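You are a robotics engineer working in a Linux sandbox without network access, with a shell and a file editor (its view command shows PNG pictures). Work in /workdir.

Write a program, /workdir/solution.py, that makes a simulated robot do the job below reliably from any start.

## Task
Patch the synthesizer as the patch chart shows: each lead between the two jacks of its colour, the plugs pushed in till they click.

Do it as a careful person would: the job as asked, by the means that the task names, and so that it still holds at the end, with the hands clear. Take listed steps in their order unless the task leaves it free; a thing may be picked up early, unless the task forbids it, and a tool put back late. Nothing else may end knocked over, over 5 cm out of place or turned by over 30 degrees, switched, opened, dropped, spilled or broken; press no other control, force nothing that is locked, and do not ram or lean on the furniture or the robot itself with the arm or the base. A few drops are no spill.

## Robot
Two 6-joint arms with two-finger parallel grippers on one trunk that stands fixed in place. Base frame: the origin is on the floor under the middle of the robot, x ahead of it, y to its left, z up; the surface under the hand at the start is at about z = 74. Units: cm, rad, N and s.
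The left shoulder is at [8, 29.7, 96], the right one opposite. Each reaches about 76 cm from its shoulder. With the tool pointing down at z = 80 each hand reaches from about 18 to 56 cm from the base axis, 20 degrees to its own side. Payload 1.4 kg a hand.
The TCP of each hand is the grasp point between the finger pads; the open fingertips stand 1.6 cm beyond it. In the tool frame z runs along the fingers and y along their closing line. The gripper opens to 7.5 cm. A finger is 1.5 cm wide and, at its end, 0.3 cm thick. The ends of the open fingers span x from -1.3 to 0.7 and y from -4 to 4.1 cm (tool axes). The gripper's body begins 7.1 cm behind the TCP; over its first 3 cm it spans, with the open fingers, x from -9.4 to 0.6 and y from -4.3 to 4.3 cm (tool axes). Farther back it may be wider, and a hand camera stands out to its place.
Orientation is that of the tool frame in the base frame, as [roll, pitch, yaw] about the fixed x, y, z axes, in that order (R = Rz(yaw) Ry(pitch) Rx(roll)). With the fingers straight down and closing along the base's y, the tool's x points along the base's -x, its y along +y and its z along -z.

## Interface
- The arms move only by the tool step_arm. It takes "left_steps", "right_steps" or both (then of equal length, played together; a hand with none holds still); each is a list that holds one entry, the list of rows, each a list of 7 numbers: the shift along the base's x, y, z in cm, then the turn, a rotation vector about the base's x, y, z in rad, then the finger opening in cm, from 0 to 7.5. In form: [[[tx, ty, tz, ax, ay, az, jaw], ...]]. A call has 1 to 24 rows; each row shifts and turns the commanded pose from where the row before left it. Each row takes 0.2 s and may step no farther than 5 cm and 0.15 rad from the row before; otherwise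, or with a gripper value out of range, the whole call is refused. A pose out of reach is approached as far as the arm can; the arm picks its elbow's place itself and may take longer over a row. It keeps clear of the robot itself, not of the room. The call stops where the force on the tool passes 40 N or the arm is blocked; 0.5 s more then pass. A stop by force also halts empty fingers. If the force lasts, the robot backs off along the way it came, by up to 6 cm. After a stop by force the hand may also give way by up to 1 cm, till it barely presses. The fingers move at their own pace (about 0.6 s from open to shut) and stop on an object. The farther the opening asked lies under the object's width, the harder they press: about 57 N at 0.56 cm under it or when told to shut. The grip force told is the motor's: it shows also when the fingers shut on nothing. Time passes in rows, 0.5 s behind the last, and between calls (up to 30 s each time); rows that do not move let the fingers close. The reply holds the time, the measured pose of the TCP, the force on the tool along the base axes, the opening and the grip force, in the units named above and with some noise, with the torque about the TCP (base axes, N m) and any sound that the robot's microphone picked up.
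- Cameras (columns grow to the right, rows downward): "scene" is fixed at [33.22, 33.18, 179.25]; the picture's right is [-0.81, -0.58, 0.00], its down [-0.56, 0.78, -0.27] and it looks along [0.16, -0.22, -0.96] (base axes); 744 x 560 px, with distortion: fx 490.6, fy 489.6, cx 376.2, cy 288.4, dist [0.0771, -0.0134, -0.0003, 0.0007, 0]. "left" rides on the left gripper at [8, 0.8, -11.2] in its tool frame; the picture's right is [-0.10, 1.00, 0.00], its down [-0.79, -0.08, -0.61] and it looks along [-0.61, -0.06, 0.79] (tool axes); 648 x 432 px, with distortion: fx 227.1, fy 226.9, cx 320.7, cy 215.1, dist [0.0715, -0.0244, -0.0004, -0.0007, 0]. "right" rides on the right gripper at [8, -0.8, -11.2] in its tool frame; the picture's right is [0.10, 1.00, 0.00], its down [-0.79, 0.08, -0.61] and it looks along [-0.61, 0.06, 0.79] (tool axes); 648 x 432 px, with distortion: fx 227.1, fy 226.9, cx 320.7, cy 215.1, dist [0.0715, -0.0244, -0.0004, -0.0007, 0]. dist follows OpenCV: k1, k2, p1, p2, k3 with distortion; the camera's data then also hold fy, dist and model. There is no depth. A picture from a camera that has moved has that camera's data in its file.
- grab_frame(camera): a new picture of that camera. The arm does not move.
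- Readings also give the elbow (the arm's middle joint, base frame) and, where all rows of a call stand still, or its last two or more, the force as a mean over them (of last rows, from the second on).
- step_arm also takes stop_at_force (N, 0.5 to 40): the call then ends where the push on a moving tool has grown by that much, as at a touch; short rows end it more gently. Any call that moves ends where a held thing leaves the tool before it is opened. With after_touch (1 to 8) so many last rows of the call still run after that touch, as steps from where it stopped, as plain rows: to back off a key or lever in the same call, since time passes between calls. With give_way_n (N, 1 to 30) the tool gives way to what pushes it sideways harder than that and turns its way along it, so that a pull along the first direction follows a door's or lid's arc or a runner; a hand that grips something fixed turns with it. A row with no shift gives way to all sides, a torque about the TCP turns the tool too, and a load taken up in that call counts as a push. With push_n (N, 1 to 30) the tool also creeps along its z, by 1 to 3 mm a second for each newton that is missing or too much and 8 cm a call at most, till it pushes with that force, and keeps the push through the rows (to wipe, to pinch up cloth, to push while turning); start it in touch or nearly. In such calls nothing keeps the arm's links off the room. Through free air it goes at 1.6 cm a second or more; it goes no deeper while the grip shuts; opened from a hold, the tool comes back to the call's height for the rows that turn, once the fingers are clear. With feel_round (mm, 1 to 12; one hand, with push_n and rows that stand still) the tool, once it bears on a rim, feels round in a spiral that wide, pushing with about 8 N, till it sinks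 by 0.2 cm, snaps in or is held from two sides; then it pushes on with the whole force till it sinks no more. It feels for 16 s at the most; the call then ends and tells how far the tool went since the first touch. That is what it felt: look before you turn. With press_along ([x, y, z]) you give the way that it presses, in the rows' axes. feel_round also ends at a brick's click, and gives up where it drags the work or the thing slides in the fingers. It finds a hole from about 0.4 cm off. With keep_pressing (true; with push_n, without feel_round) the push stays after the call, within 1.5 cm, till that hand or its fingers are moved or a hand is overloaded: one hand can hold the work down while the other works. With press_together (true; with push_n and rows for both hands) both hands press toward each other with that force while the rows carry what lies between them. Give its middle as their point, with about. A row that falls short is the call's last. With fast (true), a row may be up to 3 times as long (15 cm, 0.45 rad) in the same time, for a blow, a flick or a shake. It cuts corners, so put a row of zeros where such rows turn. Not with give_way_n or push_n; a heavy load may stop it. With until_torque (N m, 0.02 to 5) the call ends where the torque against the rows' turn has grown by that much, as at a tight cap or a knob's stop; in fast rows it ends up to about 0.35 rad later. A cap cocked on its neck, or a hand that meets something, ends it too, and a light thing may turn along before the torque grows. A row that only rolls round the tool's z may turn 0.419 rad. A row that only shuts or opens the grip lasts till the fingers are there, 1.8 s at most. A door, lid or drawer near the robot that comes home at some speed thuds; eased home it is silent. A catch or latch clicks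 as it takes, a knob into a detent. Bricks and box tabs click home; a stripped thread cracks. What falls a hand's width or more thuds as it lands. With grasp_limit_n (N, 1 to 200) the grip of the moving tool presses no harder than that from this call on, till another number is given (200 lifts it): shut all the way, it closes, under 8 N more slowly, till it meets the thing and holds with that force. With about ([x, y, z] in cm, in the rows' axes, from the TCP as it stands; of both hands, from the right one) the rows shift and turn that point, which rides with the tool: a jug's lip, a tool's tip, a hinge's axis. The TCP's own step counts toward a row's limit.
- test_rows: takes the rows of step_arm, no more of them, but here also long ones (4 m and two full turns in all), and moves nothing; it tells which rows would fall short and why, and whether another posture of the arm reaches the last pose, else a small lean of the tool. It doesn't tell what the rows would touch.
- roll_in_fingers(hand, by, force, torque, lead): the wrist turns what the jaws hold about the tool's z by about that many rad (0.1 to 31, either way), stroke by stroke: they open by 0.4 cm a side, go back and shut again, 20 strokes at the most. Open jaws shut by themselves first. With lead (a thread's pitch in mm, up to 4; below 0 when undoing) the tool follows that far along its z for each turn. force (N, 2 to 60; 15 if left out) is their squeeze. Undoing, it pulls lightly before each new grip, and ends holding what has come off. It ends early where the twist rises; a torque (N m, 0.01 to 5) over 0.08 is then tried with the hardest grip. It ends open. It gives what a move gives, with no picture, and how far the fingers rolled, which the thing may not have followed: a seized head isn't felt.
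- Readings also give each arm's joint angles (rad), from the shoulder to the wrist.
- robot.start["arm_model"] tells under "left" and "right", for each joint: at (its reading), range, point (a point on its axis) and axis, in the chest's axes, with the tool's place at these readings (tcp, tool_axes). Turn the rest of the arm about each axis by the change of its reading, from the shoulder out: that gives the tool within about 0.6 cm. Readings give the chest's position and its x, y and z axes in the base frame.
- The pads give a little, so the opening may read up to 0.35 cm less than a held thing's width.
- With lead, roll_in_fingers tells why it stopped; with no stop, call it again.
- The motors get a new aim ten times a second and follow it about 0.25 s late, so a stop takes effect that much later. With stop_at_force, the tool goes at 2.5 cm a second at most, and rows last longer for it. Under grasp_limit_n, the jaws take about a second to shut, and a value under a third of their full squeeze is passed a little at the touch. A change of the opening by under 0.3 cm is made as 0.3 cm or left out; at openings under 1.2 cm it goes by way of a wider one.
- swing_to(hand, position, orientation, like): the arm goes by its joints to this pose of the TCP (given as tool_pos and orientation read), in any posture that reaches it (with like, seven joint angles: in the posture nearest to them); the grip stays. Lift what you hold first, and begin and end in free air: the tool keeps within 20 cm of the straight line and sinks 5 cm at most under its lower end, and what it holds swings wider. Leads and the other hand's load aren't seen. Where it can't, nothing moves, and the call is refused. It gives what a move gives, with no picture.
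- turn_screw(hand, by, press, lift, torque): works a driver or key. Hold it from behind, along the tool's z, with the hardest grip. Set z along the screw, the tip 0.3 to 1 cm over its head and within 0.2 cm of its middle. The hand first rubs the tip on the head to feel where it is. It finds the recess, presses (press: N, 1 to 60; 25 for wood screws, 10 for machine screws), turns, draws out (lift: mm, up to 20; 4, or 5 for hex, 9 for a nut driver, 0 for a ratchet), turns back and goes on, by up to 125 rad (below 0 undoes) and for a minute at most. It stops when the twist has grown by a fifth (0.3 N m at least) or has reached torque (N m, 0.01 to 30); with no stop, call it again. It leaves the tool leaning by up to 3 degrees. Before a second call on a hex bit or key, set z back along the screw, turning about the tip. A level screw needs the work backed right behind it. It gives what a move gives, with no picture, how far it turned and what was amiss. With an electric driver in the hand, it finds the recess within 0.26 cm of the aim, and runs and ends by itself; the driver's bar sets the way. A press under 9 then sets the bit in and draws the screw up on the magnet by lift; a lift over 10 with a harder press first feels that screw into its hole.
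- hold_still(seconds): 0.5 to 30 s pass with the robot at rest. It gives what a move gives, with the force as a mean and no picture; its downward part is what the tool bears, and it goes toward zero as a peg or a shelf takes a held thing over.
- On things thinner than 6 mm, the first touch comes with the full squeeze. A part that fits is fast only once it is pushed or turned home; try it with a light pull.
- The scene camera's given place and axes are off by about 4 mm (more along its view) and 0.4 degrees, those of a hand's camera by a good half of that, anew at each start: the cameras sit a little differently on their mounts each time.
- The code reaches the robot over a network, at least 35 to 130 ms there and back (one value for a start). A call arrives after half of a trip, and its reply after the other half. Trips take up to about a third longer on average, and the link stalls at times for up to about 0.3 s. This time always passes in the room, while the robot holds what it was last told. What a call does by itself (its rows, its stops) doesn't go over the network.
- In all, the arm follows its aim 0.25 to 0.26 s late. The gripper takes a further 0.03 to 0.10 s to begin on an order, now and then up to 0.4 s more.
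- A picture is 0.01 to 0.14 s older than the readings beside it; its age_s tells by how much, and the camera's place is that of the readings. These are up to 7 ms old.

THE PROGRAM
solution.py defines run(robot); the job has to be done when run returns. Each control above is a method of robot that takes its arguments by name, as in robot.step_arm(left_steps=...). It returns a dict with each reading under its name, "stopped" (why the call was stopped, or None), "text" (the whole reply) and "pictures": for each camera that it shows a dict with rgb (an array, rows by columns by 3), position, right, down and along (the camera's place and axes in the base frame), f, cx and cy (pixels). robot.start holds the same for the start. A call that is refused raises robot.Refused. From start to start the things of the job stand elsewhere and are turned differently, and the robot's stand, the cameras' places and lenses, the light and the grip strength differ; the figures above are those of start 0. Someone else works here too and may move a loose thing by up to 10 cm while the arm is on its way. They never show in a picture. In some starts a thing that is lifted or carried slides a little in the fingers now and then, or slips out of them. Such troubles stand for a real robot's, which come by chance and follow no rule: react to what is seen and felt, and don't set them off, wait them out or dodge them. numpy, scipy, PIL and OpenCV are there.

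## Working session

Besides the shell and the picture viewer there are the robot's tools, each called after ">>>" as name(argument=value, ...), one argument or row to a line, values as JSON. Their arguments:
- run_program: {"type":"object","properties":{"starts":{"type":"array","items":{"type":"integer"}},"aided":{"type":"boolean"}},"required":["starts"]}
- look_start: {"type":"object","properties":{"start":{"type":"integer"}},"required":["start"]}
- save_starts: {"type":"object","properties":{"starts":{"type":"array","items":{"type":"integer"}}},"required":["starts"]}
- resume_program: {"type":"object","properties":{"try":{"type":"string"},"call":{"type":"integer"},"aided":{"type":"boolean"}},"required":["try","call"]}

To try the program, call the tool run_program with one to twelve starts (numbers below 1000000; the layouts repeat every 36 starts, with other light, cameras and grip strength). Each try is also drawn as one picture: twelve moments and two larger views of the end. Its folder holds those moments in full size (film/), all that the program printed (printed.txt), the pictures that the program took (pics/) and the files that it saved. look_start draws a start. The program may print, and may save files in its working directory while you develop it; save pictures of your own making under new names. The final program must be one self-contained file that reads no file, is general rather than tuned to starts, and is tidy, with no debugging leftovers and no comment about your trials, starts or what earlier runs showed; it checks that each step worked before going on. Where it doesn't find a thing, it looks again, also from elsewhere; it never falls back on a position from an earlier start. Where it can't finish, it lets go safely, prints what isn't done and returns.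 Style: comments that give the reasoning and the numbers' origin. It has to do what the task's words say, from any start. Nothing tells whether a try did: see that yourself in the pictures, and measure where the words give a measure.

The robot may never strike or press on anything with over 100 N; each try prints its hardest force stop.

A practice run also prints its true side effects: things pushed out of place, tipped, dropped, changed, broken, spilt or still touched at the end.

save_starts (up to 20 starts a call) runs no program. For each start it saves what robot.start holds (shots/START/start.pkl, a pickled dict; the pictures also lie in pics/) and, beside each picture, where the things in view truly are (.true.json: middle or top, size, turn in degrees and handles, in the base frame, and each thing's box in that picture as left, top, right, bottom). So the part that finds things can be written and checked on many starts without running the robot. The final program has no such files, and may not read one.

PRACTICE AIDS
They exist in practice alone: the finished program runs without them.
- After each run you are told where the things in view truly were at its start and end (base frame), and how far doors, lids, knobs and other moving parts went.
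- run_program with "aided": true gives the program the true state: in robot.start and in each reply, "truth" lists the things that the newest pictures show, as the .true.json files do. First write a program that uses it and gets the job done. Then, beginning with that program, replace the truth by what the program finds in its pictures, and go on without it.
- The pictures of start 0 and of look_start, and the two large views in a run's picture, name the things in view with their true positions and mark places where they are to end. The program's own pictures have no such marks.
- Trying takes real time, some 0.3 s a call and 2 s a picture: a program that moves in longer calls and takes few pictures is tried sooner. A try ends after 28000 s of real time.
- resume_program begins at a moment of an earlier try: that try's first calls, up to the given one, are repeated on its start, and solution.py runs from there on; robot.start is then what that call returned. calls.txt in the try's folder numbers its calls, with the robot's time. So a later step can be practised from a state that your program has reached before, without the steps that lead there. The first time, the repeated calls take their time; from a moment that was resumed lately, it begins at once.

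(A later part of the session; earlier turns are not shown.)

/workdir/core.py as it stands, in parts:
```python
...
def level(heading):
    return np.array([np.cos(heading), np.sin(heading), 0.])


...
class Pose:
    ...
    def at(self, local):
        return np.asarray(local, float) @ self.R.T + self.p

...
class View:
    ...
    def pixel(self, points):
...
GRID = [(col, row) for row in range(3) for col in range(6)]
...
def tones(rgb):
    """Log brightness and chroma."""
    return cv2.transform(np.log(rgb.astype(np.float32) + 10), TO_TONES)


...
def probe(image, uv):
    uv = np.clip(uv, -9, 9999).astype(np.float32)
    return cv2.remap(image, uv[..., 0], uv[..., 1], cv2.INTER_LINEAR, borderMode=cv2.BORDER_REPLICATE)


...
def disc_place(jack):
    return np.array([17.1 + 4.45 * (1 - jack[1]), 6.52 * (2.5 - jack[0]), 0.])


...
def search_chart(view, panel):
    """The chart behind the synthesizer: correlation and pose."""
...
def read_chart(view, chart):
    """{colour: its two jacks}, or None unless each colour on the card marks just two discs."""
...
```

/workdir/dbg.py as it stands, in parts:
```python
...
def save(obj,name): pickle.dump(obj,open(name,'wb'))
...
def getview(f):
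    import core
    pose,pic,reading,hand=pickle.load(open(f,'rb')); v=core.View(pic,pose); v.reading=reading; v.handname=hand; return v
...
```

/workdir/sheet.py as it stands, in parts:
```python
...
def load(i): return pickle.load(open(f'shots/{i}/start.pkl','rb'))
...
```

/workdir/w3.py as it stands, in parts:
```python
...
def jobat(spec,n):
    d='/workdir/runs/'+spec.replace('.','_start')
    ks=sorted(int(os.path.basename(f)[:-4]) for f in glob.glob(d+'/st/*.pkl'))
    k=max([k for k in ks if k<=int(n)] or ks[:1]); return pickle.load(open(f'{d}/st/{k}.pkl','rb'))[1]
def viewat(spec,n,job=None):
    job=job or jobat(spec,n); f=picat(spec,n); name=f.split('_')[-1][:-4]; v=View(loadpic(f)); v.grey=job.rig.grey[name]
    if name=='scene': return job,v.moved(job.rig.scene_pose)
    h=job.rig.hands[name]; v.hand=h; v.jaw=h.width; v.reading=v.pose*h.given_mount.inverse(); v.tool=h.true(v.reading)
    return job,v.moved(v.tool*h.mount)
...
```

View /workdir/v/a.jpg

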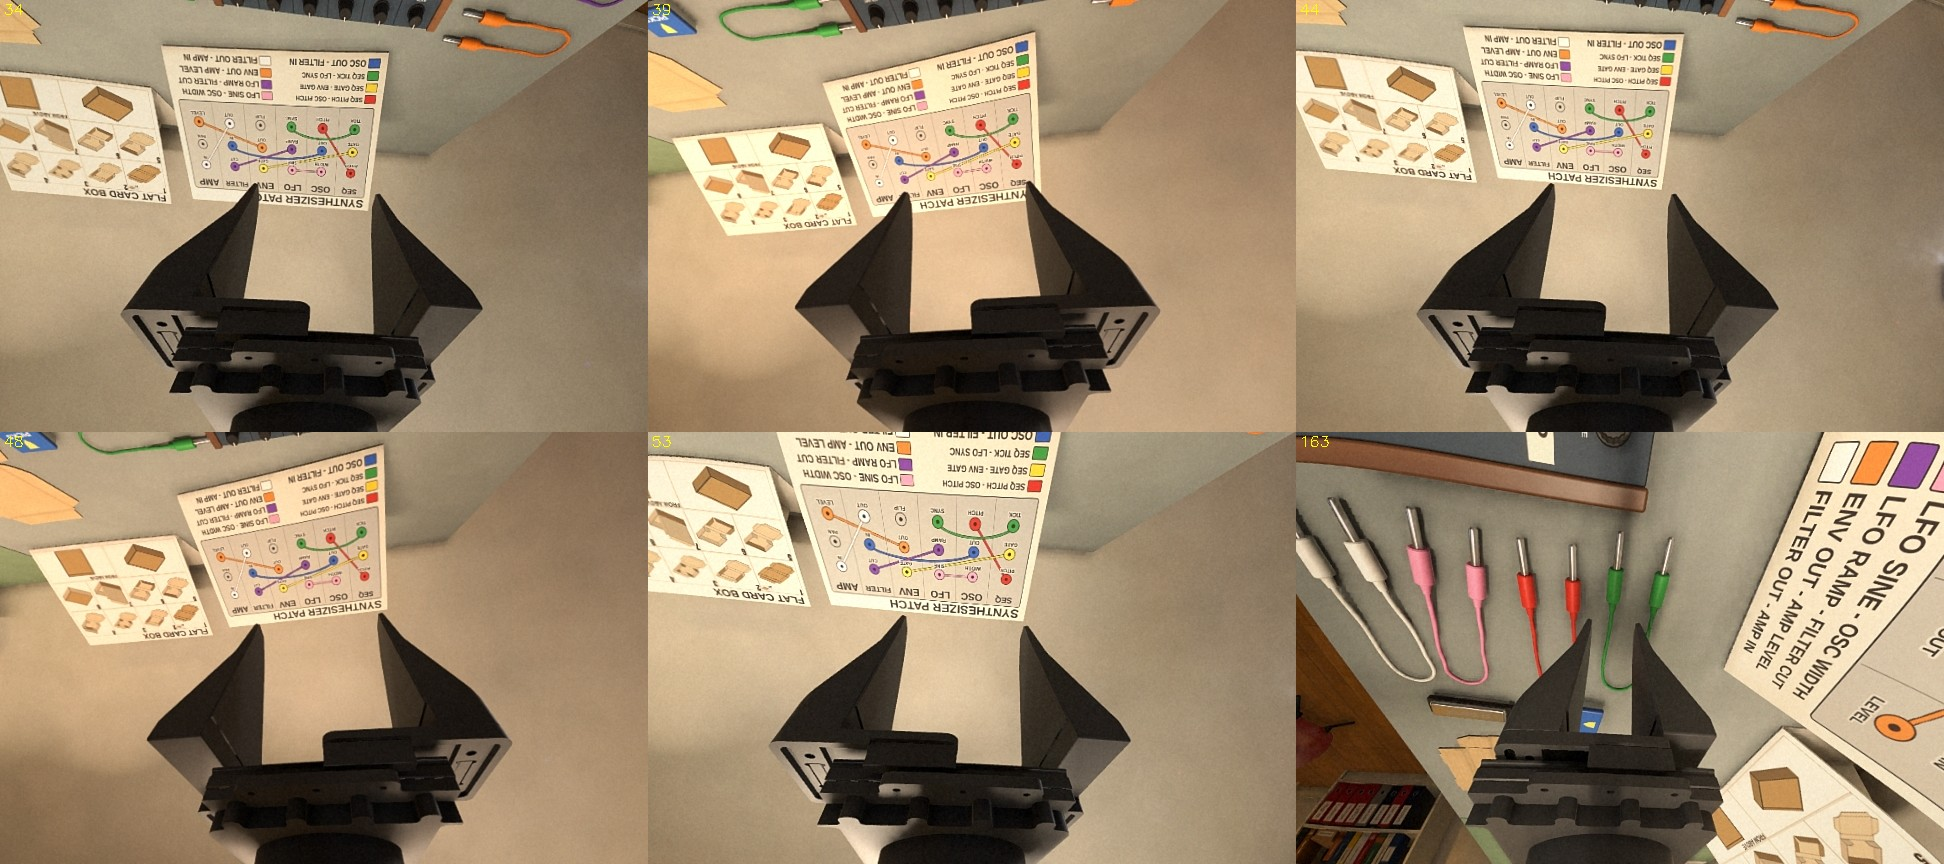

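```bash
cd /workdir && cat > x2.py <<'E'
from w3 import *
import core
out=[]
def discs(view,chart):
    tone = tones(view.rgb); ring = np.array([0.62 * level(a) for a in np.arange(16) * np.pi / 8]); r={}
    for jack in GRID:
        uv = view.pixel(chart.at(disc_place(jack) + np.vstack([ring, 2.6 * ring])))
        inner, outer = probe(tone, uv[None])[0].reshape(2, -1, 3)
        r[jack]=np.median(inner, 0) - np.percentile(outer, [70, 50, 50], axis=0).diagonal()
    return r
if __name__=='__main__':
  for d in sorted(glob.glob('runs/030_start*')):
    spec='030.'+d.split('start')[1]; job=jobat(spec,0)
    first=min(int(os.path.basename(f)[:-4]) for f in glob.glob(d+'/st/*.pkl'))
    calls=[int(l.split()[0]) for l in open(d+'/calls.txt') if 'grab_frame' in l]
    ns=[c for c in calls if c<=first][-1:]
    if spec=='030.38': ns=[34,39,44,48,53,58]+ns
    if job.panel is None: continue
    for n in ns:
        job,v=viewat(spec,n,job); s,c=search_chart(v,job.panel); print(spec,n,round(s,2),read_chart(v,c) is not None); v.hand=None; out.append((spec,n,v,c))
  for f in glob.glob('data/*_chart.view'):
    k=int(f.split('/')[1].split('_')[0]); out.append((str(k),0,getview(f),pickle.load(open(f'data/{k}_chartpose.pkl','rb'))))
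  save(out,'data/charts.pkl')
E
time python3 x2.py; cat > x3.py <<'E'
from x2 import *
CH=dict(red=((0,0),(1,2)),yellow=((0,1),(3,0)),green=((0,2),(2,2)),blue=((1,1),(4,1)),pink=((1,0),(2,0)),purple=((2,1),(4,0)),orange=((3,1),(5,2)),white=((5,0),(4,2)))
T={j:c for c,js in CH.items() for j in js}; S={}
for spec,n,v,c in pickle.load(open('data/charts.pkl','rb')):
    r=discs(v,c)
    for j,d in r.items(): S.setdefault(T.get(j,'none'),[]).append(d)
    print(spec,n,'pink',r[1,0],r[2,0],'white',r[5,0],r[4,2],'none',r[5,1],r[3,2])
for c,a in S.items(): print(c,len(a),np.median(a,0),np.min(a,0),np.max(a,0))
E
python3 x3.py
```

```text
030.37 33 0.57 True
030.38 34 0.62 False
030.38 39 0.55 False
030.38 44 0.7 False
030.38 48 0.69 False
030.38 53 0.35 False
030.38 58 0.39 False
030.38 157 0.53 True
030.39 34 0.52 True
030.40 34 0.53 True
030.42 64 0.62 True
030.43 36 0.58 True
030.44 34 0.58 True
030.45 33 0.57 True
030.46 42 0.54 True
030.47 34 0.58 True
030.48 34 0.55 True
030.37 33 pink [ 0.05  0.21 -0.03] [ 0.03  0.2  -0.03] white [ 0.21 -0.05 -0.09] [ 0.24 -0.06 -0.08] none [-0.02 -0.01 -0.01] [ 0.01 -0.01 -0.01]
030.38 34 pink [ 0.01  0.14 -0.07] [ 0.02  0.14 -0.07] white [ 0.16 -0.03 -0.09] [ 0.19 -0.03 -0.1 ] none [ 0.01 -0.01 -0.02] [ 0.02 -0.01 -0.02]
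030.38 39 pink [-0.03  0.11 -0.08] [-0.06  0.11 -0.08] white [ 0.09 -0.07 -0.12] [ 0.13 -0.1  -0.13] none [-0.03 -0.01 -0.02] [-0.   -0.01 -0.02]
030.38 44 pink [-0.01  0.13 -0.06] [-0.    0.11 -0.08] white [ 0.11 -0.05 -0.11] [ 0.17 -0.06 -0.13] none [-0.   -0.   -0.02] [ 0.01 -0.   -0.02]
030.38 48 pink [-0.01  0.15 -0.06] [-0.03  0.14 -0.06] white [ 0.13 -0.06 -0.11] [ 0.18 -0.08 -0.11] none [-0.04 -0.01 -0.01] [-0.01 -0.01 -0.02]
030.38 53 pink [-0.05  0.11 -0.01] [-0.01  0.07 -0.  ] white [-0. -0. -0.] [-0.01  0.    0.  ] none [-0. -0. -0.] [-0.01  0.   -0.  ]
030.38 58 pink [-0.03  0.11 -0.09] [-0.04  0.1  -0.1 ] white [ 0.11 -0.08 -0.14] [ 0.13 -0.1  -0.14] none [ 0.   -0.   -0.01] [ 0.01 -0.01 -0.02]
030.38 157 pink [-0.04  0.11 -0.09] [-0.05  0.11 -0.08] white [ 0.07 -0.03 -0.12] [ 0.09 -0.05 -0.14] none [-0.02  0.01 -0.01] [-0.    0.   -0.01]
030.39 34 pink [ 0.01  0.24 -0.01] [-0.01  0.23 -0.02] white [ 0.24 -0.02 -0.04] [ 0.27 -0.02 -0.03] none [-0.02 -0.01 -0.01] [-0.02 -0.   -0.01]
030.40 34 pink [ 0.02  0.25 -0.01] [ 0.    0.24 -0.  ] white [ 0.23 -0.01 -0.02] [ 0.25 -0.01 -0.02] none [-0.04 -0.   -0.01] [-0.02 -0.   -0.01]
030.42 64 pink [ 0.01  0.24 -0.  ] [ 0.01  0.23 -0.  ] white [ 0.24 -0.01 -0.02] [ 0.26 -0.01 -0.02] none [-0.03 -0.   -0.01] [-0.02 -0.   -0.01]
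030.43 36 pink [ 0.04  0.22 -0.01] [ 0.04  0.22 -0.01] white [ 0.29 -0.02 -0.04] [ 0.3  -0.01 -0.03] none [ 0.01 -0.   -0.01] [ 0.   -0.01 -0.01]
030.44 34 pink [-0.03  0.21 -0.01] [-0.04  0.21 -0.02] white [ 0.18 -0.02 -0.03] [ 0.2  -0.02 -0.04] none [-0.07  0.   -0.  ] [-0.06 -0.   -0.  ]
030.45 33 pink [-0.    0.24 -0.01] [-0.03  0.22 -0.02] white [ 0.17 -0.02 -0.03] [ 0.21 -0.02 -0.03] none [-0.07 -0.   -0.  ] [-0.06 -0.   -0.  ]
030.46 42 pink [ 0.04  0.24 -0.01] [ 0.03  0.23 -0.01] white [ 0.31 -0.01 -0.02] [ 0.32 -0.01 -0.01] none [ 0.   -0.   -0.01] [ 0.01 -0.   -0.01]
030.47 34 pink [ 0.05  0.26 -0.  ] [ 0.05  0.25 -0.01] white [ 0.24 -0.01 -0.03] [ 0.27 -0.01 -0.02] none [-0.02 -0.   -0.01] [ 0.   -0.   -0.01]
030.48 34 pink [ 0.03  0.23 -0.01] [ 0.02  0.23 -0.01] white [ 0.24 -0.01 -0.04] [ 0.27 -0.01 -0.03] none [ 0.02  0.   -0.01] [ 0.01  0.   -0.01]
9 0 pink [ 0.06  0.25 -0.01] [ 0.04  0.24 -0.01] white [ 0.24 -0.01 -0.02] [ 0.29 -0.01 -0.02] none [-0.03 -0.01 -0.01] [ 0.   -0.01 -0.01]
6 0 pink [ 0.07  0.25 -0.01] [ 0.06  0.25 -0.02] white [ 0.22  0.   -0.01] [ 0.31 -0.   -0.02] none [-0.04 -0.   -0.01] [ 0.02 -0.   -0.02]
2 0 pink [ 0.04  0.25 -0.01] [ 0.05  0.25 -0.02] white [ 0.28 -0.01 -0.03] [ 0.32 -0.01 -0.03] none [-0.02 -0.01 -0.02] [-0.01 -0.01 -0.02]
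11 0 pink [ 0.05  0.28 -0.01] [ 0.06  0.26 -0.02] white [ 0.29 -0.   -0.03] [ 0.3  -0.   -0.03] none [-0.04 -0.   -0.01] [ 0.01 -0.   -0.01]
5 0 pink [-0.02  0.24 -0.  ] [-0.05  0.22 -0.01] white [ 0.06 -0.01 -0.06] [ 0.1  -0.01 -0.06] none [-0.09  0.   -0.  ] [-0.06  0.   -0.  ]
0 0 pink [-0.02  0.25 -0.  ] [ 0.    0.25 -0.  ] white [ 0.25 -0.   -0.01] [ 0.26  0.   -0.01] none [-0.04 -0.   -0.  ] [-0.05 -0.   -0.  ]
7 0 pink [ 0.03  0.22 -0.  ] [ 0.06  0.22 -0.02] white [ 0.29 -0.02 -0.03] [ 0.29 -0.02 -0.03] none [ 0.01 -0.01 -0.01] [ 0.02 -0.01 -0.01]
34 0 pink [ 0.02  0.25 -0.  ] [ 0.03  0.25 -0.01] white [ 0.28 -0.   -0.01] [ 0.31 -0.01 -0.01] none [ 0.   -0.   -0.01] [ 0.   -0.   -0.01]
17 0 pink [-0.03  0.25  0.  ] [-0.04  0.25  0.  ] white [ 0.18  0.   -0.  ] [ 0.22  0.   -0.01] none [-0.09 -0.   -0.  ] [-0.07 -0.   -0.  ]
21 0 pink [-0.02  0.23 -0.  ] [-0.02  0.23 -0.01] white [ 0.24 -0.02 -0.03] [ 0.26 -0.01 -0.02] none [-0.02 -0.01 -0.01] [-0.04 -0.   -0.01]
1 0 pink [ 0.04  0.21 -0.03] [ 0.04  0.18 -0.04] white [ 0.25 -0.05 -0.06] [ 0.26 -0.04 -0.05] none [-0.01 -0.01 -0.01] [ 0.01 -0.01 -0.01]
8 0 pink [0.03 0.27 0.  ] [ 0.02  0.26 -0.01] white [ 0.27  0.   -0.01] [ 0.29 -0.   -0.01] none [-0.04  0.   -0.01] [-0.02 -0.   -0.  ]
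4 0 pink [ 0.05  0.24 -0.01] [ 0.03  0.23 -0.02] white [ 0.23 -0.06 -0.07] [ 0.27 -0.06 -0.05] none [ 0.   -0.01 -0.01] [ 0.01 -0.01 -0.01]
30 0 pink [ 0.    0.27 -0.01] [ 0.03  0.26 -0.01] white [ 0.28 -0.   -0.01] [ 0.3  -0.   -0.02] none [-0.01 -0.   -0.01] [-0.02 -0.   -0.01]
3 0 pink [-0.    0.22 -0.01] [-0.02  0.2  -0.03] white [ 0.1  -0.02 -0.08] [ 0.17 -0.02 -0.07] none [-0.03 -0.   -0.  ] [-0.03 -0.   -0.01]
10 0 pink [-0.04  0.24  0.  ] [-0.04  0.24  0.  ] white [ 0.23 -0.   -0.01] [ 0.25  0.   -0.01] none [-0.03 -0.   -0.  ] [-0.06  0.   -0.  ]
red 66 [-0.63  0.61  0.4 ] [-0.7   0.32  0.21] [-0.5   0.69  0.45]
pink 66 [ 0.01  0.23 -0.01] [-0.06  0.07 -0.1 ] [0.07 0.28 0.  ]
yellow 66 [-0.13  0.07  0.64] [-0.18 -0.07  0.  ] [-0.01  0.09  0.83]
purple 66 [-0.48  0.24 -0.36] [-0.54 -0.01 -0.4 ] [0.01 0.31 0.06]
white 66 [ 0.24 -0.01 -0.03] [-0.01 -0.1  -0.14] [0.32 0.   0.  ]
blue 66 [-0.52 -0.22 -0.58] [-0.55 -0.26 -0.65] [-0.05 -0.03 -0.11]
orange 66 [-0.34  0.32  0.62] [-0.37  0.    0.01] [0.01 0.39 0.77]
none 66 [-0.02 -0.   -0.01] [-0.09 -0.01 -0.02] [ 0.02  0.01 -0.  ]
green 66 [-0.6  -0.42  0.15] [-0.63 -0.49  0.03] [-0.11 -0.05  0.17]
real	0m11.172s
user	0m10.200s
sys	0m0.990s
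```

```bash
cd /workdir && cat w5.py w10.py w11.py; python3 w11.py 2>&1 | tail -20
```

```text
# gather the pictures of each first insertion attempt
from w3 import *
import copy
out=[]
for d in sorted(glob.glob('runs/030_start*')):
    spec=d[5:].replace('_start','.'); cur=None; n=0; prev=''
    for l in open(d+'/log.txt'):
        m=re.match(r'  #(\d+)',l)
        if m:
            n=int(m.group(1))
            if 'grab_frame' in l and cur is not None: cur['pics'].append(n)
        if l.startswith('STATE'):
            if cur and cur['pecks']: out.append(cur)
            p=l.split(); cur=dict(spec=spec,n=int(p[2]),colour=p[1],first="'pin'" in l and "'barrel'" in l,hand='left' if "('left', 'barrel')" in l else 'right',pics=[],pecks=[],retry=False)
        if l.startswith('inspected'): cur['retry']=True
        if l.startswith('PECK'): cur['pecks'].append((n,'snap' in l,np.array(re.findall(r'\[([^\]]*)\]',l)[0].split(),float)))
    if cur and cur['pecks']: out.append(cur)
for c in out:
    job=jobat(c['spec'],c['n']); h=job.rig.hands[c['hand']]; c['plug']=h.plug; c['midline']=h.midline; c['views']=[]
    for n in c['pics']:
        _,v=viewat(c['spec'],n,job)
        if v.hand is not h: continue
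        w=v.moved(h.mount); w.hand=None; w.picture=None; w.n=n; w.tool_true=v.tool
        x0,y0=240,80; w.rgb=v.rgb[y0:y0+170,x0:x0+170].copy(); w.c=v.c-[x0,y0]; c['views'].append(w)
save(out,'data/held.pkl'); print(len(out))
from w3 import *
from w9 import pin_evidence,fit
D=pickle.load(open('data/held.pkl','rb')); M=pickle.load(open('data/mid.pkl','rb')); R=[]
for c in D:
    if c['retry']: continue
    spec=c['spec']; job=jobat(spec,c['n']); h=job.rig.hands[c['hand']]
    L={}; depth={}
    for l in open('runs/'+spec.replace('.','_start')+'/log.txt'):
        m=re.match(r'  #(\d+) [\d.]+ [lr]:\[([^\]]*)\]',l)
        if m: n=int(m.group(1)); L[n]=(np.array(eval(m.group(2))),'push_n' in l)
        if l.startswith('push 10'): depth[n]=float(l.split()[2])
    p=c['plug']=flat(c['plug'],np.median(M[spec,c['hand']])); ta,tb,st,sb,*_=fit(c,c['views'][:3])
    if sb<0.6 or c['colour']=='white' and abs(ta-tb)>0.2: continue
    cam=h.mount.p; ray=unit(p.tip-cam); ahead=np.cross(ray,unit(np.cross(p.way,ray))); tip=p.tip+ahead*(ta+tb+0.09)/2
    jack=min(job.patch[c['colour']],key=lambda j:norm((job.spot(j)-c['views'][2].tool_true.at(tip))[:2])); spot=job.spot(jack); out=rot_z(bearing(h.name,spot))
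    known=False
    for k,(n,snap,_) in enumerate(c['pecks'][:5]):
        push=max(m for m in depth if m<=n); hov=max(m for m in c['pics'] if m<push)
        def seen(m):
            v=viewat(spec,m,job)[1]; s=fit_panel(v,job.panel,(0.5,0.02),job.face)
            return (s[0].pose*v.pose.inverse())*v.tool if s else None
        T=seen(hov)
        if T is None: break
        start=T.at(tip)+L[push-1][0]-L[hov-1][0]; land=(start-spot)@out; went=depth[push]>1.4; touch=None
        if not went:
            T2=seen(n)
            if T2 is None: break
            t=T2.at(tip); r=t-T2.at(cam); t2=t+r*(spot[2]-t[2])/r[2]; touch=(t2-spot)@out; d=(t2-t)@T2.R
            land=land+(T.R@d)@out; tip=tip+d
        R.append((spec,c['hand'],c['n'],k,went,land,touch,None if went else d@ray,c['first']))
        if went: break
save(R,'data/land.pkl')
from dbg import *
import cv2
R=pickle.load(open('data/land.pkl','rb')); ims=[]
for sel in (lambda r:r[3]>0 or not r[4], lambda r:r[3]==0 and r[4], 'touch'):
    im=np.full((560,560,3),255,np.uint8); px=lambda p:(int(280-p[1]*350),int(280-p[0]*350))
    for r in (0.1,0.2,0.3,0.5): cv2.circle(im,px((0,0)),int(r*350),(190,190,190),1)
    for r in R:
        if sel=='touch':
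            if not r[4]: cv2.circle(im,px(r[6]),4,(255,0,0),-1 if r[1]=='right' else 1)
        elif sel(r): cv2.circle(im,px(r[5]),4,(0,160,0) if r[4] else (255,0,0),-1 if r[1]=='right' else 1)
    ims.append(im)
tile(ims,3,'v/a.jpg')
print('yield',np.mean([r[6]-r[5] for r in R if not r[4]],0),np.std([r[6]-r[5] for r in R if not r[4]],0))
for k in sorted({r[:2] for r in R}): print(k,np.array([r[7] for r in R if r[:2]==k and r[3]==0 and not r[4]]),np.array([r[7] for r in R if r[:2]==k and r[3]>0 and not r[4]]))
('030.37', 'right') [ 0.49  0.43  0.19  0.53 -0.12  0.19  0.2   0.31  0.24  0.23  0.39  0.01] [-0.07  0.2  -0.02 -0.16 -0.04  0.16]
('030.38', 'left') [] []
('030.38', 'right') [0.12 0.04] [ 0.12 -0.04]
('030.39', 'left') [] []
('030.39', 'right') [ 0.31  0.35 -0.1   0.08] [-0.14 -0.19  0.16]
('030.40', 'left') [-0.11 -0.47] [ 0.07 -0.01  0.   -0.02]
('030.40', 'right') [0.1] [-0.03  0.03  0.14 -0.02]
('030.42', 'left') [] []
('030.42', 'right') [ 0.16  0.06  0.24 -0.11] [ 0.02 -0.06  0.02  0.03 -0.26  0.15  0.09 -0.08  0.09]
('030.43', 'left') [-0.17] []
('030.43', 'right') [0.44] []
('030.44', 'left') [] []
('030.44', 'right') [-0.09 -0.05  0.22  0.63  0.16] []
('030.45', 'left') [0.04] []
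('030.45', 'right') [] []
('030.46', 'left') [-0.23] []
('030.46', 'right') [0.04 0.28] [0.17]
('030.47', 'left') [-0.27 -0.37] [-0.01  0.04]
('030.47', 'right') [-0.2   0.07 -0.6 ] [-0.04  0.16  0.05 -0.22 -0.05 -0.14 -1.23  1.35]
('030.48', 'right') [ 0.56  0.04  0.29  0.38  0.08  0.53  0.23  0.48  0.06  0.66 -0.1   0.53  0.58] [ 0.1  -0.07  0.05 -0.   -0.03  0.04  0.05 -0.31 -0.09 -0.15  0.3  -0.21]
```

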